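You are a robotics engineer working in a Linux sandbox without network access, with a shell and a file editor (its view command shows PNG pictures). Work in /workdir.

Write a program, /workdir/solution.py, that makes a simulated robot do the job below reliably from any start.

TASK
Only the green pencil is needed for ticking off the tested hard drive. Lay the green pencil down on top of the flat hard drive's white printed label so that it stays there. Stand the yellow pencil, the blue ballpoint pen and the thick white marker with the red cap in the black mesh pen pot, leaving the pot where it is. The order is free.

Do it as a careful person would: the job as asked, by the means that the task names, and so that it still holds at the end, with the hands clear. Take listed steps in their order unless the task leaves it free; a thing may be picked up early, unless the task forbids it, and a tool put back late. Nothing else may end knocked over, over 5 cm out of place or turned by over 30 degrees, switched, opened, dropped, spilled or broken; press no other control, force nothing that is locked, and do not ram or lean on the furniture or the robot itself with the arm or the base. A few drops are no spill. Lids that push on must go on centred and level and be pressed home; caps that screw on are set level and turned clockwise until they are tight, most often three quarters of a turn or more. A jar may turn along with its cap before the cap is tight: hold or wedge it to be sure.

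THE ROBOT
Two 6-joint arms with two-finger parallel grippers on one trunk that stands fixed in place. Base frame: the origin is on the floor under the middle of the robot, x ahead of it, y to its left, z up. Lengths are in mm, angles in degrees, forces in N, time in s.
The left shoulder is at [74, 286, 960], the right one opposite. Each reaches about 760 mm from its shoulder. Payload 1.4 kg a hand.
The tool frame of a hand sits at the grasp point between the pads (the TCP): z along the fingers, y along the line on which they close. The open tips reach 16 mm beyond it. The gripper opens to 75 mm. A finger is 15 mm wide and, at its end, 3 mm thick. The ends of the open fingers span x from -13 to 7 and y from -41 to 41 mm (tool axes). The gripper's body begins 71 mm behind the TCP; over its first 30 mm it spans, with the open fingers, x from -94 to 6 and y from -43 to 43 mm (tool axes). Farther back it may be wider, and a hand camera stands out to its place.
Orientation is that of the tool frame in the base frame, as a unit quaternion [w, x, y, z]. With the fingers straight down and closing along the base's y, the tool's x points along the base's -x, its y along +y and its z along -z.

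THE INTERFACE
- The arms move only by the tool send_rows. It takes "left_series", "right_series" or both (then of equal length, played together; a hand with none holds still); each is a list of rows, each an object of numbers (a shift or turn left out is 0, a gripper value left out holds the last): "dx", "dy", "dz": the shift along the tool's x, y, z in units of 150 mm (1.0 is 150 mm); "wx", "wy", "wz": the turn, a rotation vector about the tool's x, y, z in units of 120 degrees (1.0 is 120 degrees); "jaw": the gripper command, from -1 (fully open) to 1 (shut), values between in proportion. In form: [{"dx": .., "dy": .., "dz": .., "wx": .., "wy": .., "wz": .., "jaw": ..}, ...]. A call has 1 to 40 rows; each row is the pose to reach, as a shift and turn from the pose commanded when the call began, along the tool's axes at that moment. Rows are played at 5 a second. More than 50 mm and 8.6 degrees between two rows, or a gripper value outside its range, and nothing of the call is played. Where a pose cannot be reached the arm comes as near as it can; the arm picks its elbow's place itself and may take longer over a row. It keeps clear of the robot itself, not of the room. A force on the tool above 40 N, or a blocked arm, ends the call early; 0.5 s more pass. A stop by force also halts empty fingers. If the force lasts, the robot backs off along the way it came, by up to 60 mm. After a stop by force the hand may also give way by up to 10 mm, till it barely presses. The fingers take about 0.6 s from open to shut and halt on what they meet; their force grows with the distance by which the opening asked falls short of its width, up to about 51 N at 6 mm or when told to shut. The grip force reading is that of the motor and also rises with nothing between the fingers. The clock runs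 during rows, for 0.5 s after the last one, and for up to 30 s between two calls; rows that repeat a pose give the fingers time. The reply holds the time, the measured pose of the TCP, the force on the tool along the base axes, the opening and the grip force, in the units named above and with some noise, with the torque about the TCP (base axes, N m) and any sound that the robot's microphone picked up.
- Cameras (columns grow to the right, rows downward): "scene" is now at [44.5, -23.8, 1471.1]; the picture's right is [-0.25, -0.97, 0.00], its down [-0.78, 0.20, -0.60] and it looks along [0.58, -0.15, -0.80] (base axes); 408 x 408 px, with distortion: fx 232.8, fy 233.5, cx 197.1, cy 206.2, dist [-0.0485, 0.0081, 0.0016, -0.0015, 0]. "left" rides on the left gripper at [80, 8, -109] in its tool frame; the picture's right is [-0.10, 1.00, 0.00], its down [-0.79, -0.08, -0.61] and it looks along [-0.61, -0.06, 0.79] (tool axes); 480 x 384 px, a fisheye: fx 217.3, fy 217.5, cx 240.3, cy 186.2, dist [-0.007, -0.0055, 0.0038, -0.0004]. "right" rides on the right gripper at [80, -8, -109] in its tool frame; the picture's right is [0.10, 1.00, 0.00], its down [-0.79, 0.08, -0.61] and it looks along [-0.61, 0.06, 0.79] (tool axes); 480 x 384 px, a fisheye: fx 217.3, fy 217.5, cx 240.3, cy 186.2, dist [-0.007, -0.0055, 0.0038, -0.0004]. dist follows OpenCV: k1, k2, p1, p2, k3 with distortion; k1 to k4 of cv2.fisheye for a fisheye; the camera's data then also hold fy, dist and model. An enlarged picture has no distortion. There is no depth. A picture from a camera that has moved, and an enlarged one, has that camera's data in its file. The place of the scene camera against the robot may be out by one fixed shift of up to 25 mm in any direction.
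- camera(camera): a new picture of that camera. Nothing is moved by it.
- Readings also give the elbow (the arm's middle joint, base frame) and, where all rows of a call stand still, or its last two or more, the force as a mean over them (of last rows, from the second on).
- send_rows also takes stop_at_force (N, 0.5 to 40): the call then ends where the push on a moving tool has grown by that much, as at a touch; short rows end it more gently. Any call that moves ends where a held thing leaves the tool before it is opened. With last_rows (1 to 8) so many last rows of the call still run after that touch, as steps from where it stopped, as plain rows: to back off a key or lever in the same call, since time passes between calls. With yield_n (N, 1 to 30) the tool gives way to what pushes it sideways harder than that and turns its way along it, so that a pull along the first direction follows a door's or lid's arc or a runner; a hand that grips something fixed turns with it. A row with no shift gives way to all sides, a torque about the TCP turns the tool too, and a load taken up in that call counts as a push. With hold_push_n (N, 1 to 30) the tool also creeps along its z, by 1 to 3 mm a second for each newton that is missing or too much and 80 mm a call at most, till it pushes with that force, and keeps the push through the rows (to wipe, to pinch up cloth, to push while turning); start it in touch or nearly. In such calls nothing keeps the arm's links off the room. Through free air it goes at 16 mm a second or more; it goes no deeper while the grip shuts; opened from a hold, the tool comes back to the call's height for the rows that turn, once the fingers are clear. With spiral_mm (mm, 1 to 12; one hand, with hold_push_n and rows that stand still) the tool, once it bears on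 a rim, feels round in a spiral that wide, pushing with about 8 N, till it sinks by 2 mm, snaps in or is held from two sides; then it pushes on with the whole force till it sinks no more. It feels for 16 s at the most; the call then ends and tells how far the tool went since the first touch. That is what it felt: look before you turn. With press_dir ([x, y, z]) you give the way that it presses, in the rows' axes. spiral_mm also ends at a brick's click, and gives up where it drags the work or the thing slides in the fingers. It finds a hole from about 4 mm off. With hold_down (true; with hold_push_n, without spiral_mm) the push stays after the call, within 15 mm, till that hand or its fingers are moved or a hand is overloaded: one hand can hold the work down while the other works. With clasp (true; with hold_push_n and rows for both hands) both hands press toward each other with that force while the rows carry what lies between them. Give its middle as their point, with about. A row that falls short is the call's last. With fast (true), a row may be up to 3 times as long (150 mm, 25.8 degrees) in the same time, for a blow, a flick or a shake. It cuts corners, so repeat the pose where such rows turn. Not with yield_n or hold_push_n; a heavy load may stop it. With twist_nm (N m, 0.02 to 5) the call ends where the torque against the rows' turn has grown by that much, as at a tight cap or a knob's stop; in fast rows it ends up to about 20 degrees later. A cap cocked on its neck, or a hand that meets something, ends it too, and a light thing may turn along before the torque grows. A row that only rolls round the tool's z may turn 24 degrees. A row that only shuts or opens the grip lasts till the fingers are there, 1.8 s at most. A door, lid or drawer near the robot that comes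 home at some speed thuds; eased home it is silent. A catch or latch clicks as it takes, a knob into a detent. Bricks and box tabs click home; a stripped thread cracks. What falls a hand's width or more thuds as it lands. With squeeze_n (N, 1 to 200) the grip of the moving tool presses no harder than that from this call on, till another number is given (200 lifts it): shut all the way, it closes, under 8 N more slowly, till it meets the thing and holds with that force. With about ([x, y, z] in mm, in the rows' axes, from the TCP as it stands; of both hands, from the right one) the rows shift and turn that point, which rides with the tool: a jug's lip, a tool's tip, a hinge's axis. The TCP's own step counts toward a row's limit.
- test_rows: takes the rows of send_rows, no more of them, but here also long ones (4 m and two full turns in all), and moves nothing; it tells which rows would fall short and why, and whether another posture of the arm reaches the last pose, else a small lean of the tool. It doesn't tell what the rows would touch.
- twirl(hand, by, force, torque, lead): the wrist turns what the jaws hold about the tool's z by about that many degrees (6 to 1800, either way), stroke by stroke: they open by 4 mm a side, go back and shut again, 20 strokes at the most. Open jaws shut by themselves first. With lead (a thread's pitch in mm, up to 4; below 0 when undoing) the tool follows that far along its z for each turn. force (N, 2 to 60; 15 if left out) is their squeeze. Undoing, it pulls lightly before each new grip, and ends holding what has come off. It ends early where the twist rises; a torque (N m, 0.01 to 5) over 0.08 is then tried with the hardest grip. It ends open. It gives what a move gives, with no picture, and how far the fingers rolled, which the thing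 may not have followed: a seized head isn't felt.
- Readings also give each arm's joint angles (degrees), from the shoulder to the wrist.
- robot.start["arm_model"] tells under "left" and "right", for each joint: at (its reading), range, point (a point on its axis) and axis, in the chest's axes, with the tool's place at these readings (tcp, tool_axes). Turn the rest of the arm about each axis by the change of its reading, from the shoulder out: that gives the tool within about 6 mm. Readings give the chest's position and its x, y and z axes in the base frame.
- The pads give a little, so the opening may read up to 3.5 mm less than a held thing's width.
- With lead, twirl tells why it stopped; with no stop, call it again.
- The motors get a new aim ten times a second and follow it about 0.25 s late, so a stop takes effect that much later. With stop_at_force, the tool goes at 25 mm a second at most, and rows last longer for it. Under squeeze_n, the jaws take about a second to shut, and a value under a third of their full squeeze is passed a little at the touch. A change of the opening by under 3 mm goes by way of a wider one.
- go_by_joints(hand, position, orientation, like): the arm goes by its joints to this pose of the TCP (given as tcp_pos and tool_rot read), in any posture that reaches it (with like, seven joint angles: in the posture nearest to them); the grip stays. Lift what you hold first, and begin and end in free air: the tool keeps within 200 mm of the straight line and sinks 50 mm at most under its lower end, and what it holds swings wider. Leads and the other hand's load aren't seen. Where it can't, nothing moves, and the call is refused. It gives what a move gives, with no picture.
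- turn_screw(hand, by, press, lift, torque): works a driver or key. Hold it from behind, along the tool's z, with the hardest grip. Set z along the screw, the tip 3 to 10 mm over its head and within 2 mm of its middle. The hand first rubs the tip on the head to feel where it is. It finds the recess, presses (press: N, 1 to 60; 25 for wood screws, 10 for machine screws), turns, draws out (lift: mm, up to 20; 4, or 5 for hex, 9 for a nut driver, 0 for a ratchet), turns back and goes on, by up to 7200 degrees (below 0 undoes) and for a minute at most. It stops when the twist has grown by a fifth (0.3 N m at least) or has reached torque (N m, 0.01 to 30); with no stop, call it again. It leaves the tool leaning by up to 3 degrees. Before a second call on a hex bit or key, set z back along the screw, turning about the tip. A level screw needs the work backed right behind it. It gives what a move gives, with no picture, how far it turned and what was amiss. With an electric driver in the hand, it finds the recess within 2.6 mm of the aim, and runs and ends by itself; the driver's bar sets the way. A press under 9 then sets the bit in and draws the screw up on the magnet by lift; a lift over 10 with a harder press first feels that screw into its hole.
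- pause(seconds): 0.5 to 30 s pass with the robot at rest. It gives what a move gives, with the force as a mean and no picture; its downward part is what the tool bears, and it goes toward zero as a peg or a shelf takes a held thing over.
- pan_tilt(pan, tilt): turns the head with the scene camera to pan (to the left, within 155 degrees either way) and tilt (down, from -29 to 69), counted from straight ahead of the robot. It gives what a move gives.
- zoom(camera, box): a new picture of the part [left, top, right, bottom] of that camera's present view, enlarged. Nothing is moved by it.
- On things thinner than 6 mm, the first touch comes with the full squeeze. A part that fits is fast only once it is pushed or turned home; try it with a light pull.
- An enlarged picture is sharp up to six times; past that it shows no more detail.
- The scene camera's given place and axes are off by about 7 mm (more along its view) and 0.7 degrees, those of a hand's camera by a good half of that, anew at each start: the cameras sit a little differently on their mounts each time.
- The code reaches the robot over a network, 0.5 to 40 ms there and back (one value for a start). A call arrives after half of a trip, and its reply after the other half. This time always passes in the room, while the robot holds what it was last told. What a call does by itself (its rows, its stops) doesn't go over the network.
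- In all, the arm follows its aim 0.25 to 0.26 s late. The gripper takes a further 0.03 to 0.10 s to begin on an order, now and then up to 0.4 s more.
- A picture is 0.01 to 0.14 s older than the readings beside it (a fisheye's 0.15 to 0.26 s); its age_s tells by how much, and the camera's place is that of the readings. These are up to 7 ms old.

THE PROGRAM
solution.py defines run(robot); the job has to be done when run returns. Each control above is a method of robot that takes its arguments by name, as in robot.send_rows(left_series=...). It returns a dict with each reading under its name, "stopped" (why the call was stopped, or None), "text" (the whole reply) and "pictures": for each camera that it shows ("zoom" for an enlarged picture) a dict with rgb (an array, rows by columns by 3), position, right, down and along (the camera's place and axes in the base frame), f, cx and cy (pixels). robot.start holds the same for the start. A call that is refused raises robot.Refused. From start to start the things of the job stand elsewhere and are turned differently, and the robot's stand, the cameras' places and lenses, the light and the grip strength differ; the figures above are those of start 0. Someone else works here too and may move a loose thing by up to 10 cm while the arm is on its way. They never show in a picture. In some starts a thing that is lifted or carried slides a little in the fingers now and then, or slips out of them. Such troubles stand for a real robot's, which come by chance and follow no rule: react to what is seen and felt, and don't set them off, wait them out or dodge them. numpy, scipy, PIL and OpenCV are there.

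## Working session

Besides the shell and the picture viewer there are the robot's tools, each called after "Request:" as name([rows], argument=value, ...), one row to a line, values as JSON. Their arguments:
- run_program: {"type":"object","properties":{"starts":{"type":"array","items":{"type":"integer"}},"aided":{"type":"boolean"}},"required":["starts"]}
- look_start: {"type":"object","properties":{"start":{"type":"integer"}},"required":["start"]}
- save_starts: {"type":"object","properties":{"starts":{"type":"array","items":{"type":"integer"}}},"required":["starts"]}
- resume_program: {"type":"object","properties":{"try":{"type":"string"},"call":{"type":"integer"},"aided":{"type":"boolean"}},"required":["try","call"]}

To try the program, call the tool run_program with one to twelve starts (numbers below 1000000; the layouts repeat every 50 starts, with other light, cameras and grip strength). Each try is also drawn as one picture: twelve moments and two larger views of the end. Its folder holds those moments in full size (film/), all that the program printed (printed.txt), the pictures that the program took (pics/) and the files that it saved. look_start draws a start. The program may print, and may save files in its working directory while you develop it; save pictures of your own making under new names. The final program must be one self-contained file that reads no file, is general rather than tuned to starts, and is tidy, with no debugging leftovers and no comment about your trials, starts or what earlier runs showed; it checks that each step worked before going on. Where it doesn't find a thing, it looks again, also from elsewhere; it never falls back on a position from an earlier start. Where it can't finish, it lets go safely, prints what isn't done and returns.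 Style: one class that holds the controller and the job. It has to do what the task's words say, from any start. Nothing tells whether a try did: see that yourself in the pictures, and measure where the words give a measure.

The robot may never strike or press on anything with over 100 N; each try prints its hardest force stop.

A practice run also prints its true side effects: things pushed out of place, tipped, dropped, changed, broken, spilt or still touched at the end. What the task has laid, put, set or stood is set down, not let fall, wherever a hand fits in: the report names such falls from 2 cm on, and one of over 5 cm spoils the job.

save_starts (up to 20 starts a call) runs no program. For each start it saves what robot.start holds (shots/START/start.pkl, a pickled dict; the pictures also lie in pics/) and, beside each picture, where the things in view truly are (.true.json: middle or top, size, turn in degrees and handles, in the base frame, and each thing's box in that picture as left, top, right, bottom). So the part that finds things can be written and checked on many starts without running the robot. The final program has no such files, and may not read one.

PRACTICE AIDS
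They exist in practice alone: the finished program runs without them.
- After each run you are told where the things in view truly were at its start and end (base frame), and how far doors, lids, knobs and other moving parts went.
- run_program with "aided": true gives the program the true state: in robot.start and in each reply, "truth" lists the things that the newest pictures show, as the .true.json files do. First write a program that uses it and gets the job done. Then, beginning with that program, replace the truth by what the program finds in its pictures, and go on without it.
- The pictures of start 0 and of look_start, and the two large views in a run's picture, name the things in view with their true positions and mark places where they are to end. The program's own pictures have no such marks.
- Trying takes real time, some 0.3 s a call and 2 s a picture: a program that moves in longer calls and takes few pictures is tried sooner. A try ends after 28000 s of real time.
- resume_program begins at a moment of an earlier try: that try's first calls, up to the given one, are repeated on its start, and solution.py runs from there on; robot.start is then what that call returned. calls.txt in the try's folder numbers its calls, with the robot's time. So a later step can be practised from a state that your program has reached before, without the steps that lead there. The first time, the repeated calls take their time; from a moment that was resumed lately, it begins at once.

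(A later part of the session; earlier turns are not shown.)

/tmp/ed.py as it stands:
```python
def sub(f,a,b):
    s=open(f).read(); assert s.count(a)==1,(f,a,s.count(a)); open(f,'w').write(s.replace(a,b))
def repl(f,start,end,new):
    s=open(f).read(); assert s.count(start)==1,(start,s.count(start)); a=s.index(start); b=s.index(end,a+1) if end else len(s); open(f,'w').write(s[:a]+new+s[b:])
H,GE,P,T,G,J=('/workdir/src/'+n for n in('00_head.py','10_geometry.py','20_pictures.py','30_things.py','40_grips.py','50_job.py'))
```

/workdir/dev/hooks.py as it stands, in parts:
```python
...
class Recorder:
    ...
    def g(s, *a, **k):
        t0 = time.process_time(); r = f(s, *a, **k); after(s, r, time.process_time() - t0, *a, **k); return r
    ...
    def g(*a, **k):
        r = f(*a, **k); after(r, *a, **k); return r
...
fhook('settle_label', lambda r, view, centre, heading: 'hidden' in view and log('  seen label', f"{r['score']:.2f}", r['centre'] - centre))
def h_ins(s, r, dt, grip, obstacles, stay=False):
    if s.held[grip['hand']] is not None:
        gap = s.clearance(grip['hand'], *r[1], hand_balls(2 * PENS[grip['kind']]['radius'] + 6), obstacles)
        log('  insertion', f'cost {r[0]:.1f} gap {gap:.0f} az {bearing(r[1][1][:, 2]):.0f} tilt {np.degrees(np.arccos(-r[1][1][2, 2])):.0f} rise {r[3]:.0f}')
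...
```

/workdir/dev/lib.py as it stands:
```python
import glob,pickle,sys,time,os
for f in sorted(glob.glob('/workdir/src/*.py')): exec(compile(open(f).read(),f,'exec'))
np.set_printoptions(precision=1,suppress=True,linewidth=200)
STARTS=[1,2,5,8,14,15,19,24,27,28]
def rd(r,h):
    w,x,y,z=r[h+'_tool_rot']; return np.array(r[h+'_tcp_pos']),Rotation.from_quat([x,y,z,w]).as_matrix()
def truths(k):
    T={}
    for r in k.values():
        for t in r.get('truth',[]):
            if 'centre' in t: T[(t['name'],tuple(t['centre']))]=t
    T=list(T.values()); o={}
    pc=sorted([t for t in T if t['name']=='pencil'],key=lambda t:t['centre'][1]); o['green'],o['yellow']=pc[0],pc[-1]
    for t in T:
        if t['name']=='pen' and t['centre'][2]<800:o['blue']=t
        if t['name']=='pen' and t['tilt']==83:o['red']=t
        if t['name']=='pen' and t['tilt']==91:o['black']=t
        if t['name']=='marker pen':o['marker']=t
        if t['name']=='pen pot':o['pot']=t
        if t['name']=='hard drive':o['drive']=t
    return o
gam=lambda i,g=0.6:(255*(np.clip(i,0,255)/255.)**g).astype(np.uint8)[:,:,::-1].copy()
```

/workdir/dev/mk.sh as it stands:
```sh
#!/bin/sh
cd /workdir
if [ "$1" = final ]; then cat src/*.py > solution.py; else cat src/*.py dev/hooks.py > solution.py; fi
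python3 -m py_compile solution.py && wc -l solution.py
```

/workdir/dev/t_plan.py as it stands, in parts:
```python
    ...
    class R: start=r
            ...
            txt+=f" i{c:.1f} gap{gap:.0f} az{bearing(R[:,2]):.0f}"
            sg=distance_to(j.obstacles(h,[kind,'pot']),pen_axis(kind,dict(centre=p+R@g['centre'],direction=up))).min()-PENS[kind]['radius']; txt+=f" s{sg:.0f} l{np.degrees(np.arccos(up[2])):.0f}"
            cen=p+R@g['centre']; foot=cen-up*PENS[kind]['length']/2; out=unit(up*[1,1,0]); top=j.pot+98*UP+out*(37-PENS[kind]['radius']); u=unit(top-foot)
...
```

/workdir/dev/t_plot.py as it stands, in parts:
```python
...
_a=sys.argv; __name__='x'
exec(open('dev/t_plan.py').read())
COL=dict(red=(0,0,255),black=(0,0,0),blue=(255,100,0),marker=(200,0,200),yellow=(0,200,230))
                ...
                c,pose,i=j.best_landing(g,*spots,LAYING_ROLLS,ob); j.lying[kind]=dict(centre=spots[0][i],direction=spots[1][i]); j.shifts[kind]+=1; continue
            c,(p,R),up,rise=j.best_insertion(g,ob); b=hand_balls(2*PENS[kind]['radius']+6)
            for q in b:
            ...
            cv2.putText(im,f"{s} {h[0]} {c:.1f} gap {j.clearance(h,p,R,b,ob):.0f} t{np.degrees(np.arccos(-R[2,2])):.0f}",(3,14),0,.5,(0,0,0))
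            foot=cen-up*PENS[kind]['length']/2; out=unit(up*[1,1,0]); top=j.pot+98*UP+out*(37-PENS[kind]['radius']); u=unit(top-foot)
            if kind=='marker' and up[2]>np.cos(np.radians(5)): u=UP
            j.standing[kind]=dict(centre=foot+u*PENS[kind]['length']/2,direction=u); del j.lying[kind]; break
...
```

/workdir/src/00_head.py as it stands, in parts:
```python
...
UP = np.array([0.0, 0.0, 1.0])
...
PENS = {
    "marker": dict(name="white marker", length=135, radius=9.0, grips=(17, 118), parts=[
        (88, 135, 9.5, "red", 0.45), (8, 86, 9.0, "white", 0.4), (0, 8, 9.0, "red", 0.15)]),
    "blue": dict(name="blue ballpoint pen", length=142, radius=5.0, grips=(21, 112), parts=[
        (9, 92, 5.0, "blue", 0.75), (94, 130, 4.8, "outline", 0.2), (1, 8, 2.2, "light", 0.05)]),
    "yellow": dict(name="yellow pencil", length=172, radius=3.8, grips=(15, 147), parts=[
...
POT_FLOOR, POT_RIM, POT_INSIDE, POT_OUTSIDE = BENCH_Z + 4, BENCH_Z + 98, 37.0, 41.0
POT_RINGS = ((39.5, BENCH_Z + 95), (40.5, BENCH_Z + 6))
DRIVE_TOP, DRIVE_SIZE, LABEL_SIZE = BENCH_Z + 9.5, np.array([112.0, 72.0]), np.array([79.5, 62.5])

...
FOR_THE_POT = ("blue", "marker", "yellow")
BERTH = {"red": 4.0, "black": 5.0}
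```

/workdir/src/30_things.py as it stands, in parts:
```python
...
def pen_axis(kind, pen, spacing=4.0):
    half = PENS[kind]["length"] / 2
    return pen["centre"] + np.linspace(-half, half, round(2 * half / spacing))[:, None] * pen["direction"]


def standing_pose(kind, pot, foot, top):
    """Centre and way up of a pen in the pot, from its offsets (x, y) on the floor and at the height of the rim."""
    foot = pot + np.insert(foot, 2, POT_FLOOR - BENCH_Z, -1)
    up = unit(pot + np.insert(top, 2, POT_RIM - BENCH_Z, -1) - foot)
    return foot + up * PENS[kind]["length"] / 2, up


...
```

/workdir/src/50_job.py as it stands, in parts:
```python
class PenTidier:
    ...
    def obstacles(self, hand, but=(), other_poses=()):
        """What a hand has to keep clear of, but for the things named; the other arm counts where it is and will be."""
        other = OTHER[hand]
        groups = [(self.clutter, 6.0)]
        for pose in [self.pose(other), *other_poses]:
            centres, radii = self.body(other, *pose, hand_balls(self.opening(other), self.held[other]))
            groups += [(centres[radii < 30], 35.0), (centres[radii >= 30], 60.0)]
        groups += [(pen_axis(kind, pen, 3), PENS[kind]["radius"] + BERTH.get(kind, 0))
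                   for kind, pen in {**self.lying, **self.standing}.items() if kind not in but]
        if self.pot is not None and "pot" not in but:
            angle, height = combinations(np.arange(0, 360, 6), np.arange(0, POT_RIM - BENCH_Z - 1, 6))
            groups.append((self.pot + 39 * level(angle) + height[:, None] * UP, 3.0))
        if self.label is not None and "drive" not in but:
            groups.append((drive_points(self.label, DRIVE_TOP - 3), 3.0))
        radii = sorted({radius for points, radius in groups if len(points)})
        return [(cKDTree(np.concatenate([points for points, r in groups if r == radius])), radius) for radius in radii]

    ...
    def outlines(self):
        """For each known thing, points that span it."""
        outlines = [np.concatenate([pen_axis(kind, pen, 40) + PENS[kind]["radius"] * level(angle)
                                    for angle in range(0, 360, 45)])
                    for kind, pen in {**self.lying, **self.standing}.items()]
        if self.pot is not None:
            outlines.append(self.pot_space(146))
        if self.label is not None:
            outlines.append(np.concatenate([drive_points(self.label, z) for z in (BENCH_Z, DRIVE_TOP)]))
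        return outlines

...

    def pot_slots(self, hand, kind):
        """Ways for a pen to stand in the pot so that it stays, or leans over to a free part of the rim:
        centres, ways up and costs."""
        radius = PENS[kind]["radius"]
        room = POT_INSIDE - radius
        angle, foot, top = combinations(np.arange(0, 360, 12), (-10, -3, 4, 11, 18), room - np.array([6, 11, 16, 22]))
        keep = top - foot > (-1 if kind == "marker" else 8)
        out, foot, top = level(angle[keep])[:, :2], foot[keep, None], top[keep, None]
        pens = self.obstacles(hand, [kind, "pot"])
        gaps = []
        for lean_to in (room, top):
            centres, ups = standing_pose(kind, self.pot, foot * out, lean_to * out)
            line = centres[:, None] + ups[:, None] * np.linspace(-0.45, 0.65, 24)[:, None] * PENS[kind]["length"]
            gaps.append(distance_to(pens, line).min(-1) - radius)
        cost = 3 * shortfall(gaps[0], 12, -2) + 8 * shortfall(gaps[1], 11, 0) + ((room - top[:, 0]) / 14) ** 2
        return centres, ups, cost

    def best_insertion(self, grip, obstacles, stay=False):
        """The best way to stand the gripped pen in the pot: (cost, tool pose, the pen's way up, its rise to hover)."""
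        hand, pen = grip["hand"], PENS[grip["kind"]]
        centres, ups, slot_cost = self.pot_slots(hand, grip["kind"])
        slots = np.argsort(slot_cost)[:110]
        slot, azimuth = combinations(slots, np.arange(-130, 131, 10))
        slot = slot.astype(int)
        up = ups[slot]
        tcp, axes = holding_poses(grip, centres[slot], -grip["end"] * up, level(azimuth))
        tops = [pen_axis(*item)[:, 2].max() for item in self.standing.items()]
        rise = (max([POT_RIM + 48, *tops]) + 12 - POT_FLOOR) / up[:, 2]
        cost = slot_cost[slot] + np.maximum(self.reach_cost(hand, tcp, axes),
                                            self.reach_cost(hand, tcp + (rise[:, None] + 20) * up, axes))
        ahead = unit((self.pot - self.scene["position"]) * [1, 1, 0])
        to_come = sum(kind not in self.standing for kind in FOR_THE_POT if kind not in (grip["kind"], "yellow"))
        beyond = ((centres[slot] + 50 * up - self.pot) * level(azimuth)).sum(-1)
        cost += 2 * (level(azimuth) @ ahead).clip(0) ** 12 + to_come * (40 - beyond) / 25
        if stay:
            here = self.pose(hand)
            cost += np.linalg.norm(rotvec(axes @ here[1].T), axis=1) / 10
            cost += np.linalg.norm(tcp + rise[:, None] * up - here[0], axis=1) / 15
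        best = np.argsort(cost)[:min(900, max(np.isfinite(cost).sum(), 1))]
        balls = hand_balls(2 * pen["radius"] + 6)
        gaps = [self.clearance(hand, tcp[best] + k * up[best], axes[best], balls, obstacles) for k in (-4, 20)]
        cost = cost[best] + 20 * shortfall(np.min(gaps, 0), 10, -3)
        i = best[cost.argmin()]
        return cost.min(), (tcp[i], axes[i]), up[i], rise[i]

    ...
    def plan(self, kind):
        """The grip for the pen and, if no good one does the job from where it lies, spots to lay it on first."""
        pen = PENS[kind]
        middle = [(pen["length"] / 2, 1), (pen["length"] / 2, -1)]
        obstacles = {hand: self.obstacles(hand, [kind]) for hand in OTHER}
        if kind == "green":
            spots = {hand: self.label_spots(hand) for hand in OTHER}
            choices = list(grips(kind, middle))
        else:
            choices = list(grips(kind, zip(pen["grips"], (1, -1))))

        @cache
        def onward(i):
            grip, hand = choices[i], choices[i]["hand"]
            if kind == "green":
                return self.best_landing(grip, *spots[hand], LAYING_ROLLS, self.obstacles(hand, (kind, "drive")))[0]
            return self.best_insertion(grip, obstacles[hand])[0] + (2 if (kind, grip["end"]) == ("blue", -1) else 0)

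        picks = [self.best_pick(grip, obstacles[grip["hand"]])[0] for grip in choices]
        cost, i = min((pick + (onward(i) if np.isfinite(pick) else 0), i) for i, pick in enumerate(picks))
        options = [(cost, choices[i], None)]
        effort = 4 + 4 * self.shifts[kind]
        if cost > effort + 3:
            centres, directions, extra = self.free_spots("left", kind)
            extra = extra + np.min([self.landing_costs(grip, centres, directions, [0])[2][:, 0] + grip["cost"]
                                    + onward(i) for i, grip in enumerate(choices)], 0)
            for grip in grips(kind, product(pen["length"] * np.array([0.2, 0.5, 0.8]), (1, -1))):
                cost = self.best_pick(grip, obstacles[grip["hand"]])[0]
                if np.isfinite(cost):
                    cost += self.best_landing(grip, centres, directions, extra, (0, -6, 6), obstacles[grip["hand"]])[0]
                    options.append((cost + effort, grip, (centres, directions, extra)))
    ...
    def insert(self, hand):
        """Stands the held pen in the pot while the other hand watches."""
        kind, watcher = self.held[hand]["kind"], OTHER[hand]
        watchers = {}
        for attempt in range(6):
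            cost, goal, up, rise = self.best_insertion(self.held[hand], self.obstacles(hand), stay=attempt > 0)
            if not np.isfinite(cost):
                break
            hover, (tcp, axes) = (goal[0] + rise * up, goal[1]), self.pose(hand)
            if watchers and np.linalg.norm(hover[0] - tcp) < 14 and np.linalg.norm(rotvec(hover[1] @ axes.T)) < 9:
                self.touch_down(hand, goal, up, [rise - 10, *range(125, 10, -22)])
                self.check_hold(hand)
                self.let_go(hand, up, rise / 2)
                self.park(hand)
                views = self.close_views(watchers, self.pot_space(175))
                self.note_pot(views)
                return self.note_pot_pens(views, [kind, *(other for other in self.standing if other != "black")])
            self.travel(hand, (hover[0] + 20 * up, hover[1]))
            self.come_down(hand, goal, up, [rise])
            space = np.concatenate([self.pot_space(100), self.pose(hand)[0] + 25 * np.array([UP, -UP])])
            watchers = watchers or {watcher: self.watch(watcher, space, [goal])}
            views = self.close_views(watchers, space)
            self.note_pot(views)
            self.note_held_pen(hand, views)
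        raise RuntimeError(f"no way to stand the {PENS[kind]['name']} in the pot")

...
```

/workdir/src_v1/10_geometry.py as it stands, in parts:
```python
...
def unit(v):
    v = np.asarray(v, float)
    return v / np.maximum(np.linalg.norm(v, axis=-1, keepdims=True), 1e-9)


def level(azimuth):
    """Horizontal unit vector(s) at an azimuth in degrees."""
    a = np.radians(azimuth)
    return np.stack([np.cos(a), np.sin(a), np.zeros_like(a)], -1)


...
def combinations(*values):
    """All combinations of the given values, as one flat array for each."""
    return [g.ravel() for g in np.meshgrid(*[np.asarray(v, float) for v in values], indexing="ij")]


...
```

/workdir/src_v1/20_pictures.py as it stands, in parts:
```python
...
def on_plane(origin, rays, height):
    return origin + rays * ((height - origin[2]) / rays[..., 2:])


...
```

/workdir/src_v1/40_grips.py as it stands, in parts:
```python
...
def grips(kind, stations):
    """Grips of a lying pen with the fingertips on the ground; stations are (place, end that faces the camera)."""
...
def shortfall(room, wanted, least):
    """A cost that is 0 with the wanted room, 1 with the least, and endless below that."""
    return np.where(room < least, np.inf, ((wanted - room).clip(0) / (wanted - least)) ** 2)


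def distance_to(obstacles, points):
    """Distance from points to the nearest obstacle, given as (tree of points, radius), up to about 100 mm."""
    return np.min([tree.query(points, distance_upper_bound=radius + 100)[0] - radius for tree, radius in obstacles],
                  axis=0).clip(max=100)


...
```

View /tmp/p.png

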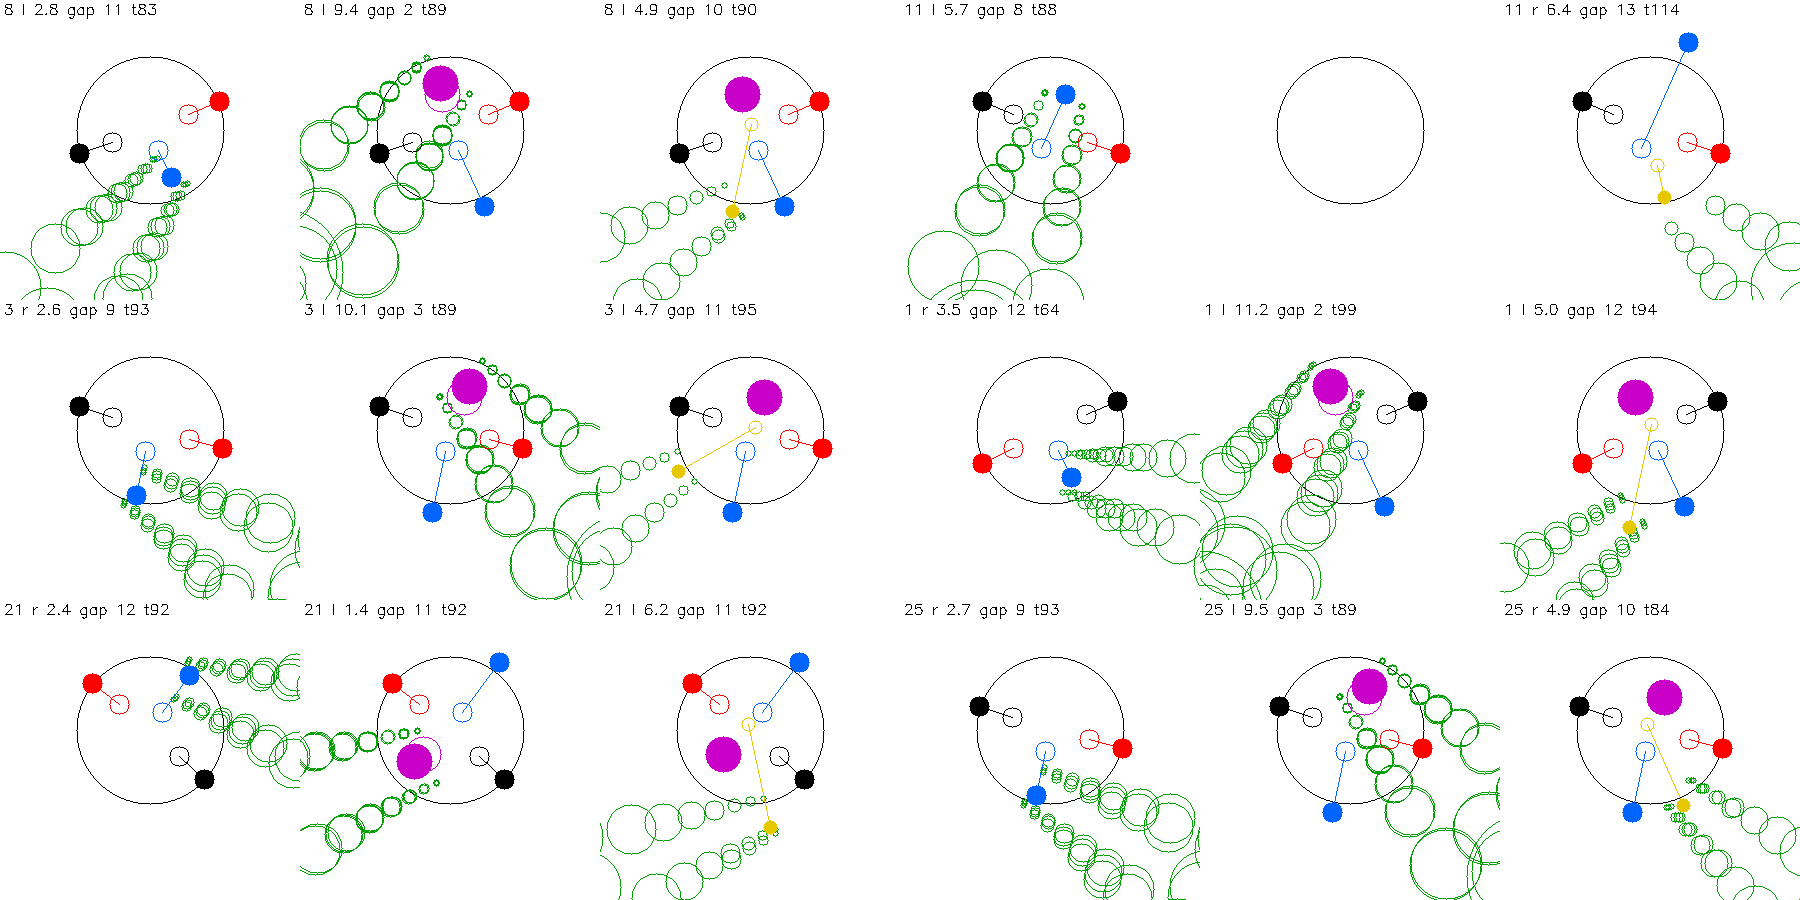

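```bash
cd /workdir && python3 - <<'EOF'
exec(open('/tmp/ed.py').read())
repl(J,'    def pot_slots(','        slot, azimuth = comb','''    def slots_for(self, kind):
        """Ways for the pen to stand in the pot: centres, ways up and costs."""
        others = []
        for other, pen in self.standing.items():
            line = on_plane(pen["centre"], pen["direction"], POT_FLOOR + SLOT_LEVELS * (POT_RIM - POT_FLOOR))
            others.append(((line - self.pot)[:, :2], PENS[other]["radius"] + BERTH.get(other, 0)))
        to_come = [other for other in FOR_THE_POT if other != kind and other not in self.standing]
        foot, top, cost = pot_slots([kind, *to_come], others, -unit(self.pot[:2]), 160)
        return *standing_pose(kind, self.pot, foot, top), cost - cost.min()

    def best_insertion(self, grip, slots, obstacles, stay=False):
        """The best way to stand the gripped pen in the pot: (cost, tool pose, the pen's way up, its rise to hover)."""
        hand, pen = grip["hand"], PENS[grip["kind"]]
        centres, ups, slot_cost = slots
''')
sub(J,'''        slot, azimuth = combinations(slots, np.arange(-130, 131, 10))
        slot = slot.astype(int)
''','''        slot, azimuth = combinations(np.argsort(slot_cost)[:80], np.arange(-130, 131, 8))
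        slot = slot.astype(int)
''')
repl(J,'        to_come = sum(kind not in','        if stay:','''        cost += 1.5 * (level(azimuth) @ ahead).clip(0) ** 12
''')
sub(J,'''            choices = list(grips(kind, zip(pen["grips"], (1, -1))))
''','''            spots = self.slots_for(kind)
            choices = list(grips(kind, zip(pen["grips"], (1, -1))))
''')
sub(J,'self.best_insertion(grip, obstacles[hand])[0] + (2 if (kind, grip["end"]) == ("blue", -1) else 0)','self.best_insertion(grip, spots, obstacles[hand])[0] + 2 * ((kind, grip["end"]) == ("blue", -1))')
sub(J,'self.best_insertion(self.held[hand], self.obstacles(hand), stay=attempt > 0)','self.best_insertion(self.held[hand], self.slots_for(kind), self.obstacles(hand),\n                                                       stay=attempt > 0)')
sub(J,'effort = 4 + 4 * self.shifts[kind]\n        if cost > effort + 3:','effort = 5 + 4 * self.shifts[kind]\n        if cost > effort + 1:')
sub(J,'if self.pot is not None and "pot" not in but:','if self.pot is not None:')
sub(H,'DRIVE_TOP, DRIVE_SIZE','SLOT_LEVELS = np.linspace(0.08, 1.45, 9)[:, None]\nDRIVE_TOP, DRIVE_SIZE')
sub(G,'def distance_to(','''def pot_slots(kinds, others, front, breadth):
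    """The best ways for the first of these pens to stand in the pot such that the rest find room too: offsets on the
    floor and at the rim, and costs. Others are (offsets at the SLOT_LEVELS, radius). The marker stands by itself and
    needs the most room for the fingers, so it is best at the front; the thin pens lean over till they meet the rim."""
    radius, upright = PENS[kinds[0]]["radius"], kinds[0] == "marker"
    room = POT_INSIDE - radius
    if upright:
        angle, foot = combinations(np.arange(0, 360, 8), (0, 8, 14, 19))
        top = rest = foot + 2
        cost = 3 * (1 - level(angle)[:, :2] @ front)
    else:
        angle, foot, top = combinations(np.arange(0, 360, 8), (-9, -3, 3, 8, 12, 16), room - np.array([6, 11, 17]))
        rest = np.full(len(top), room)
        cost = ((room - top) / 14) ** 2 + shortfall(top - foot, 13, 9)
    foot, top, rest = (offset[:, None] * level(angle)[:, :2] for offset in (foot, top, rest))
    let_go, resting = (foot[:, None] + SLOT_LEVELS * (end - foot)[:, None] for end in (top, rest))
    for line, other_radius in others:
        for own, weight in ((let_go, 8), (resting, 3)):
            gap = np.linalg.norm(own - line, axis=-1).min(-1) - radius - other_radius
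            cost = cost + weight * ((11 - gap).clip(0) / 11) ** 2 + 10 * (-gap).clip(0)
    best = np.argsort(cost)[:breadth]
    onward = [pot_slots(kinds[1:], [*others, (resting[i], radius)], front, 3)[2].min() if kinds[1:] else 0 for i in best]
    return foot[best], top[best], cost[best] + onward


def distance_to(''')
for f in('dev/t_plan.py','dev/t_plot.py'): sub(f,'j.best_insertion(g,ob)','j.best_insertion(g,j.slots_for(kind),ob)')
sub('dev/t_plan.py',"sg=distance_to(j.obstacles(h,[kind,'pot']),pen_axis(kind,dict(centre=p+R@g['centre'],direction=up))).min()","sg=distance_to([(cKDTree(pen_axis(k,q,1)),PENS[k]['radius']) for k,q in j.standing.items()],pen_axis(kind,dict(centre=p+R@g['centre'],direction=up))[2:]).min()")
sub('dev/t_plan.py',"u=unit(top-foot)\n","u=unit(top-foot) if kind!='marker' else UP\n")
sub('dev/hooks.py','def h_ins(s, r, dt, grip, obstacles, stay=False)','def h_ins(s, r, dt, grip, slots, obstacles, stay=False)')
EOF
(python3 dev/t_plan.py $(seq 0 14) > /tmp/a.txt &  python3 dev/t_plan.py $(seq 15 29) > /tmp/b.txt; wait); cat /tmp/a.txt /tmp/b.txt | cut -c1-260 | sed 's/| g:.* l[0-9.]* / /'; python3 dev/t_plot.py 8 11 3 1 21 25
```

```text
0 b: l+1 a-30 p1.5 >> l+1 a10 p0.2 i0.7 gap10 az-83 s17 l6 | m: l-1 a-10 p0.3 >> l+1 a10 p0.2 i0.8 gap12 az30 s13 l1 | y: r+1 a-10 p0.5 i3.0 gap7 az46 s5 l12  17
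1 b: r+1 a29 p2.2 i5.7 gap13 az46 s13 l6 | m: l+1 a0 p0.0 >> l-1 a10 p0.2 i7.6 gap2 az-34 s14 l1 | y: l-1 a10 p0.2 i0.0 gap10 az-50 s5 l14  15
2 b: r+1 a0 p4.3 i5.8 gap11 az38 s13 l6 | m: l-1 a0 p0.0 >> l-1 a0 p0.0 i10.1 gap2 az30 s12 l1 | y: l-1 a10 p0.2 i0.0 gap16 az-50 s5 l14  12
3 b: r+1 a10 p0.2 i5.4 gap10 az46 s10 l6 | m: l-1 a0 p0.0 i8.4 gap4 az-50 s1 l1 | y: l+1 a10 p0.2 i0.2 gap13 az-26 s14 l9  10
4 b: r+1 a0 p0.9 i0.0 gap15 az78 s10 l6 | m: l+1 a0 p0.0 i0.0 gap13 az-58 s14 l1 | y: l+1 a0 p0.0 >> r+1 a0 p0.0 i0.0 gap18 az86 s7 l7  13
5 b: l+1 a20 p2.0 i4.1 gap13 az-50 s13 l6 | m: l+1 a0 p0.2 i7.3 gap3 az22 s13 l1 | y: r-1 a0 p3.6 i0.1 gap11 az48 s5 l14  12
6 b: r+1 a-10 p0.4 >> r+1 a0 p0.0 i0.1 gap13 az54 s15 l6 | m: l+1 a0 p0.0 i0.0 gap14 az-74 s15 l1 | y: r+1 a10 p1.4 i0.0 gap12 az86 s5 l14  13
7 b: r+1 a29 p2.4 i6.5 gap9 az68 s14 l6 | m: l-1 a10 p0.2 i6.6 gap3 az-58 s14 l1 | y: l-1 a0 p0.0 >> l+1 a10 p0.2 i0.4 gap13 az-66 s5 l12  16
8 b: l+1 a10 p0.4 i4.7 gap4 az-83 s15 l6 | m: l+1 a0 p1.6 i0.7 gap14 az30 s15 l1 | y: l+1 a10 p0.2 i0.8 gap10 az-18 s5 l12  6
9 b: r+1 a0 p0.0 i0.0 gap12 az46 s10 l6 | m: l-1 a0 p0.0 i0.0 gap12 az-74 s13 l1 | y: l+1 a0 p0.0 i1.9 gap9 az-82 s5 l7  7
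10 b: r-1 a0 p0.0 >> r+1 a10 p0.2 i0.1 gap11 az79 s14 l6 | m: l+1 a0 p0.2 i0.0 gap11 az-74 s13 l1 | y: l-1 a-20 p0.6 >> l+1 a10 p0.2 i2.1 gap11 az-18 s5 l8  14
11 b: l+1 a-10 p0.3 >> l+1 a0 p2.8 i4.4 gap12 az46 s11 l6 | m: l+1 a0 p0.0 i7.7 gap3 az38 s13 l1 | y: r-1 a10 p0.9 i0.3 gap10 az54 s7 l7  12
12 b: l-1 a10 p0.6 >> l+1 a0 p0.0 i0.0 gap10 az-90 s15 l6 | m: l+1 a0 p0.0 i0.5 gap12 az22 s12 l1 | y: r+1 a10 p0.5 i0.4 gap11 az46 s5 l12  12
13 b: l+1 a29 p3.6 i0.1 gap13 az-66 s15 l6 | m: l+1 a0 p0.0 >> r+1 a0 p0.1 i0.2 gap10 az54 s14 l1 | y: l+1 a10 p0.2 i1.0 gap11 az-66 s6 l18  12
14 b: l+1 a-30 p1.7 >> l+1 a10 p1.0 i0.8 gap9 az-75 s16 l6 | m: l+1 a0 p0.0 >> l-1 a0 p0.0 i0.4 gap13 az38 s13 l1 | y: l+1 a10 p0.5 i0.9 gap10 az-19 s5 l15  16
15 b: r-1 a-20 p0.6 >> l+1 a10 p0.4 i0.0 gap11 az-58 s11 l6 | m: l+1 a0 p4.9 i0.7 gap13 az38 s14 l1 | y: l+1 a10 p0.2 i0.7 gap10 az-43 s7 l7  10
16 b: l+1 a20 p3.2 i1.4 gap8 az48 s14 l6 | m: l+1 a10 p0.2 i0.3 gap12 az-58 s13 l1 | y: l+1 a10 p0.2 i0.1 gap11 az-17 s5 l14  7
17 b: r+1 a29 p2.6 i0.4 gap12 az72 s15 l6 | m: l+1 a0 p0.0 i0.0 gap14 az-74 s14 l1 | y: l-1 a10 p0.2 i1.9 gap10 az30 s4 l14  7
18 b: l-1 a-30 p1.4 >> l+1 a0 p0.0 i2.5 gap6 az-74 s14 l6 | m: l-1 a0 p0.0 >> l-1 a0 p0.0 i0.5 gap12 az30 s14 l1 | y: l-1 a10 p0.8 i2.6 gap8 az-74 s4 l14  17
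19 b: r+1 a10 p2.0 i0.1 gap10 az79 s13 l6 | m: l-1 a10 p0.2 i0.3 gap12 az-34 s13 l1 | y: l+1 a10 p0.2 i0.6 gap10 az-10 s5 l14  7
20 b: r+1 a-20 p0.6 >> r+1 a0 p0.0 i3.7 gap6 az86 s10 l6 | m: l+1 a0 p0.1 >> l+1 a0 p0.0 i0.0 gap12 az-58 s13 l1 | y: r+1 a-10 p1.4 i4.1 gap7 az-2 s7 l7  17
21 b: r+1 a0 p0.0 i0.1 gap15 az86 s11 l6 | m: l+1 a0 p0.0 i0.0 gap12 az-58 s13 l1 | y: l+1 a10 p0.2 i0.3 gap12 az-66 s5 l7  9
22 b: l-1 a-20 p0.6 >> l+1 a0 p0.0 i0.1 gap14 az-50 s14 l6 | m: l-1 a0 p0.0 i4.8 gap4 az22 s15 l1 | y: r+1 a20 p3.2 i1.2 gap12 az-19 s6 l18  12
23 b: l+1 a-38 p2.5 >> l+1 a0 p0.0 i5.8 gap15 az-42 s11 l6 | m: l+1 a0 p0.0 >> l-1 a20 p1.2 i7.6 gap2 az-42 s13 l1 | y: l+1 a0 p0.5 i0.4 gap13 az-58 s5 l7  16
24 b: r-1 a-20 p0.6 >> r+1 a0 p0.0 i6.3 gap11 az62 s15 l6 | m: l-1 a0 p0.1 >> l+1 a10 p0.2 i6.6 gap3 az-58 s14 l1 | y: r+1 a0 p0.6 i0.8 gap10 az-17 s6 l12  16
25 b: r+1 a-20 p0.6 >> r+1 a0 p0.0 i0.4 gap9 az94 s14 l6 | m: l+1 a0 p0.0 i1.3 gap8 az-66 s14 l1 | y: r-1 a10 p1.1 i0.0 gap11 az86 s5 l14  12
26 b: r+1 a-20 p0.6 >> r+1 a0 p0.0 i0.0 gap15 az86 s14 l6 | m: l+1 a0 p0.0 >> l-1 a0 p0.0 i0.0 gap13 az-82 s14 l1 | y: r-1 a20 p0.7 i0.0 gap14 az86 s5 l14  17
27 b: l+1 a-30 p1.7 >> l+1 a10 p0.2 i0.1 gap11 az-50 s11 l6 | m: l-1 a10 p0.2 i1.2 gap12 az54 s13 l1 | y: l+1 a20 p0.7 i0.1 gap12 az-37 s7 l7  10
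28 b: r-1 a-30 p1.4 >> l+1 a0 p0.0 i0.1 gap10 az-58 s14 l6 | m: l+1 a-20 p0.6 >> l-1 a10 p0.2 i0.8 gap12 az38 s15 l1 | y: l+1 a-10 p2.9 i3.2 gap7 az38 s4 l14  17
29 b: r+1 a0 p0.0 >> r+1 a0 p0.0 i0.0 gap10 az86 s14 l6 | m: l-1 a0 p0.4 i0.0 gap12 az-66 s13 l1 | y: l+1 a10 p0.2 i0.5 gap11 az-58 s5 l12  13
```

View /tmp/p.png

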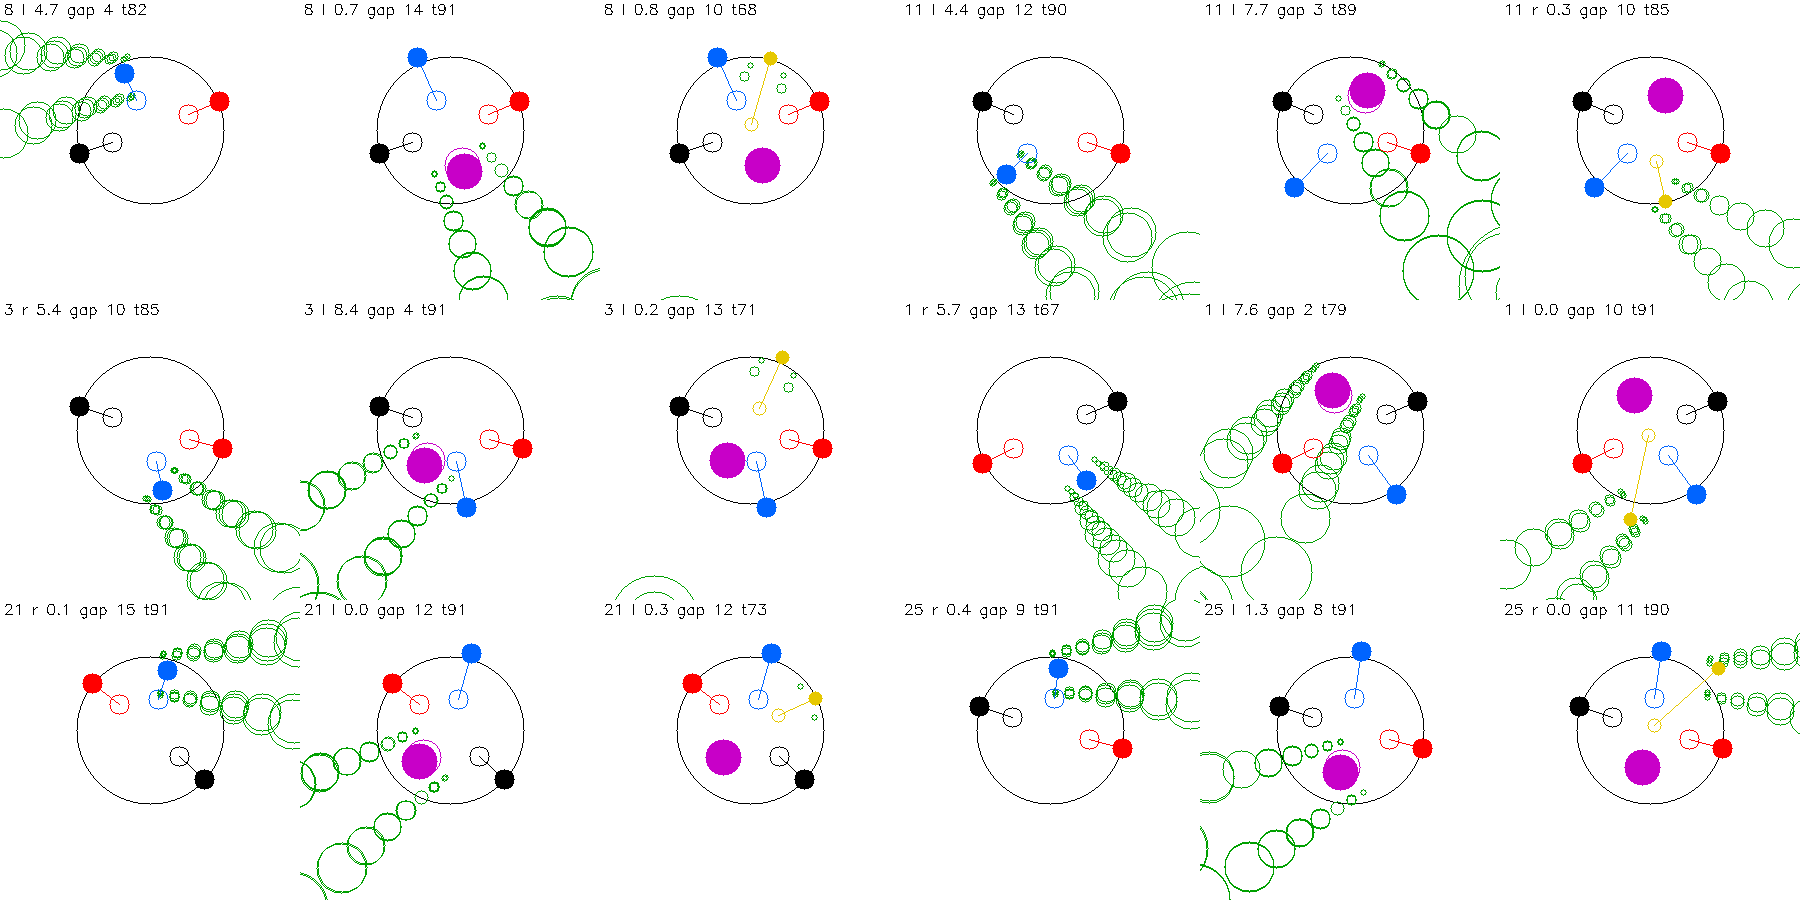

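```bash
cd /workdir && python3 - <<'EOF'
exec(open('/tmp/ed.py').read())
sub(G,'cost = 3 * (1 - level(angle)[:, :2] @ front)','cost = 4 * (0.6 - level(angle)[:, :2] @ front).clip(0) ** 3')
sub(J,'np.arange(-130, 131, 8))','np.arange(-130, 131, 6))')
sub(J,'np.argsort(cost)[:min(900,','np.argsort(cost)[:min(1100,')
EOF
(python3 dev/t_plan.py $(seq 0 14) > /tmp/a.txt &  python3 dev/t_plan.py $(seq 15 29) > /tmp/b.txt; wait); cat /tmp/a.txt /tmp/b.txt | cut -c1-260 | sed 's/| g:.* l[0-9.]* / /; s/ p[0-9.]*//g; s/ l[0-9]* / /g'
```

```text
0 b: r+1 a-10 i6.3 gap6 az32 s11 | m: l-1 a-10 >> l+1 a10 i0.7 gap12 az32 s9 | y: r+1 a0 i2.7 gap10 az2 s4  16
1 b: l-1 a10 >> l+1 a0 i1.3 gap8 az-82 s14 | m: l+1 a0 >> l+1 a0 i0.3 gap12 az26 s13 | y: l-1 a10 i2.8 gap8 az-82 s4  19
2 b: l+1 a-30 >> l+1 a10 i6.1 gap7 az-16 s11 | m: l-1 a0 >> l-1 a0 i0.0 gap12 az-40 s9 | y: l-1 a20 i3.5 gap6 az-34 s2  15
3 b: r+1 a-10 i6.2 gap4 az-10 s14 | m: l-1 a0 i0.0 gap13 az-52 s14 | y: l+1 a10 i1.2 gap10 az-40 s5  11
4 b: r+1 a0 i0.0 gap15 az80 s10 | m: l+1 a0 i0.0 gap13 az-58 s14 | y: l+1 a0 >> r+1 a0 i0.0 gap18 az86 s7  13
5 b: l+1 a20 i6.9 gap13 az-64 s11 | m: l+1 a10 i8.0 gap4 az-4 s1 | y: r-1 a-10 i0.1 gap10 az60 s14  13
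6 b: r+1 a-10 >> r+1 a0 i0.0 gap14 az50 s15 | m: l+1 a0 i0.0 gap14 az-76 s15 | y: r+1 a10 i0.0 gap12 az86 s5  14
7 b: r-1 a0 >> r+1 a0 i7.7 gap6 az8 s11 | m: l-1 a10 i0.4 gap11 az-34 s9 | y: l-1 a0 >> l+1 a10 i0.1 gap12 az-59 s4  18
8 b: l+1 a10 i4.7 gap4 az-83 s15 | m: l+1 a0 i0.6 gap14 az32 s15 | y: l+1 a20 i0.4 gap10 az-23 s5  6
9 b: r+1 a0 i0.0 gap10 az44 s10 | m: l-1 a0 i0.0 gap12 az-70 s13 | y: l+1 a0 i1.9 gap9 az-82 s5  7
10 b: r-1 a0 >> r+1 a10 i0.1 gap12 az81 s14 | m: l+1 a0 i0.0 gap10 az-76 s13 | y: l-1 a-20 >> l+1 a0 i2.3 gap10 az-22 s5  14
11 b: l+1 a-10 >> l+1 a-10 i6.7 gap4 az-28 s13 | m: l+1 a0 i0.0 gap12 az-58 s15 | y: l+1 a29 i1.7 gap12 az-11 s5  11
12 b: l-1 a10 >> l+1 a0 i0.4 gap9 az-88 s15 | m: l+1 a0 i0.4 gap12 az26 s12 | y: r+1 a10 i0.4 gap11 az44 s5  13
13 b: l+1 a29 i0.0 gap13 az-70 s15 | m: l+1 a0 >> r+1 a0 i0.4 gap9 az50 s14 | y: l+1 a10 i0.6 gap10 az-70 s5  13
14 b: l+1 a-30 >> l+1 a0 i0.4 gap9 az-76 s14 | m: l+1 a0 >> l+1 a0 i0.4 gap13 az38 s13 | y: l+1 a0 i0.1 gap12 az-56 s5  18
15 b: r-1 a-20 >> l+1 a10 i0.0 gap11 az-58 s11 | m: l+1 a0 i0.5 gap13 az44 s14 | y: l+1 a10 i0.5 gap10 az-41 s7  11
16 b: l+1 a10 i0.8 gap9 az51 s10 | m: l+1 a10 i0.3 gap12 az-58 s13 | y: l+1 a10 i0.7 gap12 az-82 s5  8
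17 b: r+1 a29 i0.4 gap12 az59 s13 | m: l+1 a0 i0.0 gap14 az-76 s14 | y: l+1 a0 i1.9 gap8 az-88 s5  7
18 b: l-1 a-30 >> l+1 a0 i1.7 gap7 az-76 s14 | m: l-1 a0 >> l+1 a0 i0.4 gap12 az32 s14 | y: l-1 a10 i2.4 gap9 az-76 s4  18
19 b: r+1 a10 i0.1 gap11 az81 s13 | m: l-1 a10 i0.3 gap12 az-34 s13 | y: l+1 a10 i0.6 gap10 az-10 s5  8
20 b: r+1 a-20 >> r+1 a0 i3.2 gap5 az80 s14 | m: l+1 a0 >> l-1 a0 i0.0 gap11 az-52 s13 | y: r-1 a10 i3.4 gap9 az79 s6  18
21 b: r+1 a0 i0.1 gap15 az86 s11 | m: l+1 a0 i0.0 gap12 az-58 s13 | y: l+1 a10 i0.1 gap12 az-64 s5  9
22 b: l-1 a-20 >> l+1 a0 i0.1 gap14 az-52 s14 | m: l-1 a0 i3.3 gap6 az26 s15 | y: r+1 a20 i1.3 gap11 az-18 s6  13
23 b: l+1 a-38 >> l+1 a10 i7.2 gap3 az14 s14 | m: l+1 a0 >> l+1 a0 i0.5 gap14 az38 s15 | y: l+1 a0 i0.5 gap10 az-68 s6  17
24 b: r-1 a-20 >> r+1 a0 i7.5 gap6 az8 s11 | m: l-1 a0 >> l-1 a0 i0.5 gap12 az32 s9 | y: r+1 a-10 i3.3 gap7 az-16 s4  16
25 b: r+1 a-20 >> r+1 a0 i0.3 gap11 az98 s14 | m: l+1 a0 i1.4 gap9 az-64 s14 | y: r-1 a20 i0.1 gap10 az82 s5  12
26 b: r+1 a-20 >> r+1 a0 i0.0 gap15 az86 s14 | m: l+1 a0 >> l+1 a0 i0.0 gap11 az-82 s14 | y: r-1 a20 i0.0 gap14 az86 s5  17
27 b: l+1 a-30 >> l+1 a10 i0.0 gap11 az-52 s11 | m: l-1 a10 i1.0 gap12 az50 s13 | y: l+1 a20 i0.1 gap12 az-37 s7  11
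28 b: r-1 a-30 >> l+1 a0 i0.1 gap10 az-58 s14 | m: l+1 a-20 >> l-1 a10 i0.6 gap12 az44 s15 | y: l+1 a-10 i3.2 gap7 az38 s4  18
29 b: r+1 a0 >> r+1 a0 i0.0 gap10 az86 s14 | m: l-1 a0 i0.0 gap11 az-70 s13 | y: l+1 a10 i0.5 gap11 az-58 s5  14
```

```bash
cd /workdir && dev/mk.sh
```

```text
1425 solution.py
```

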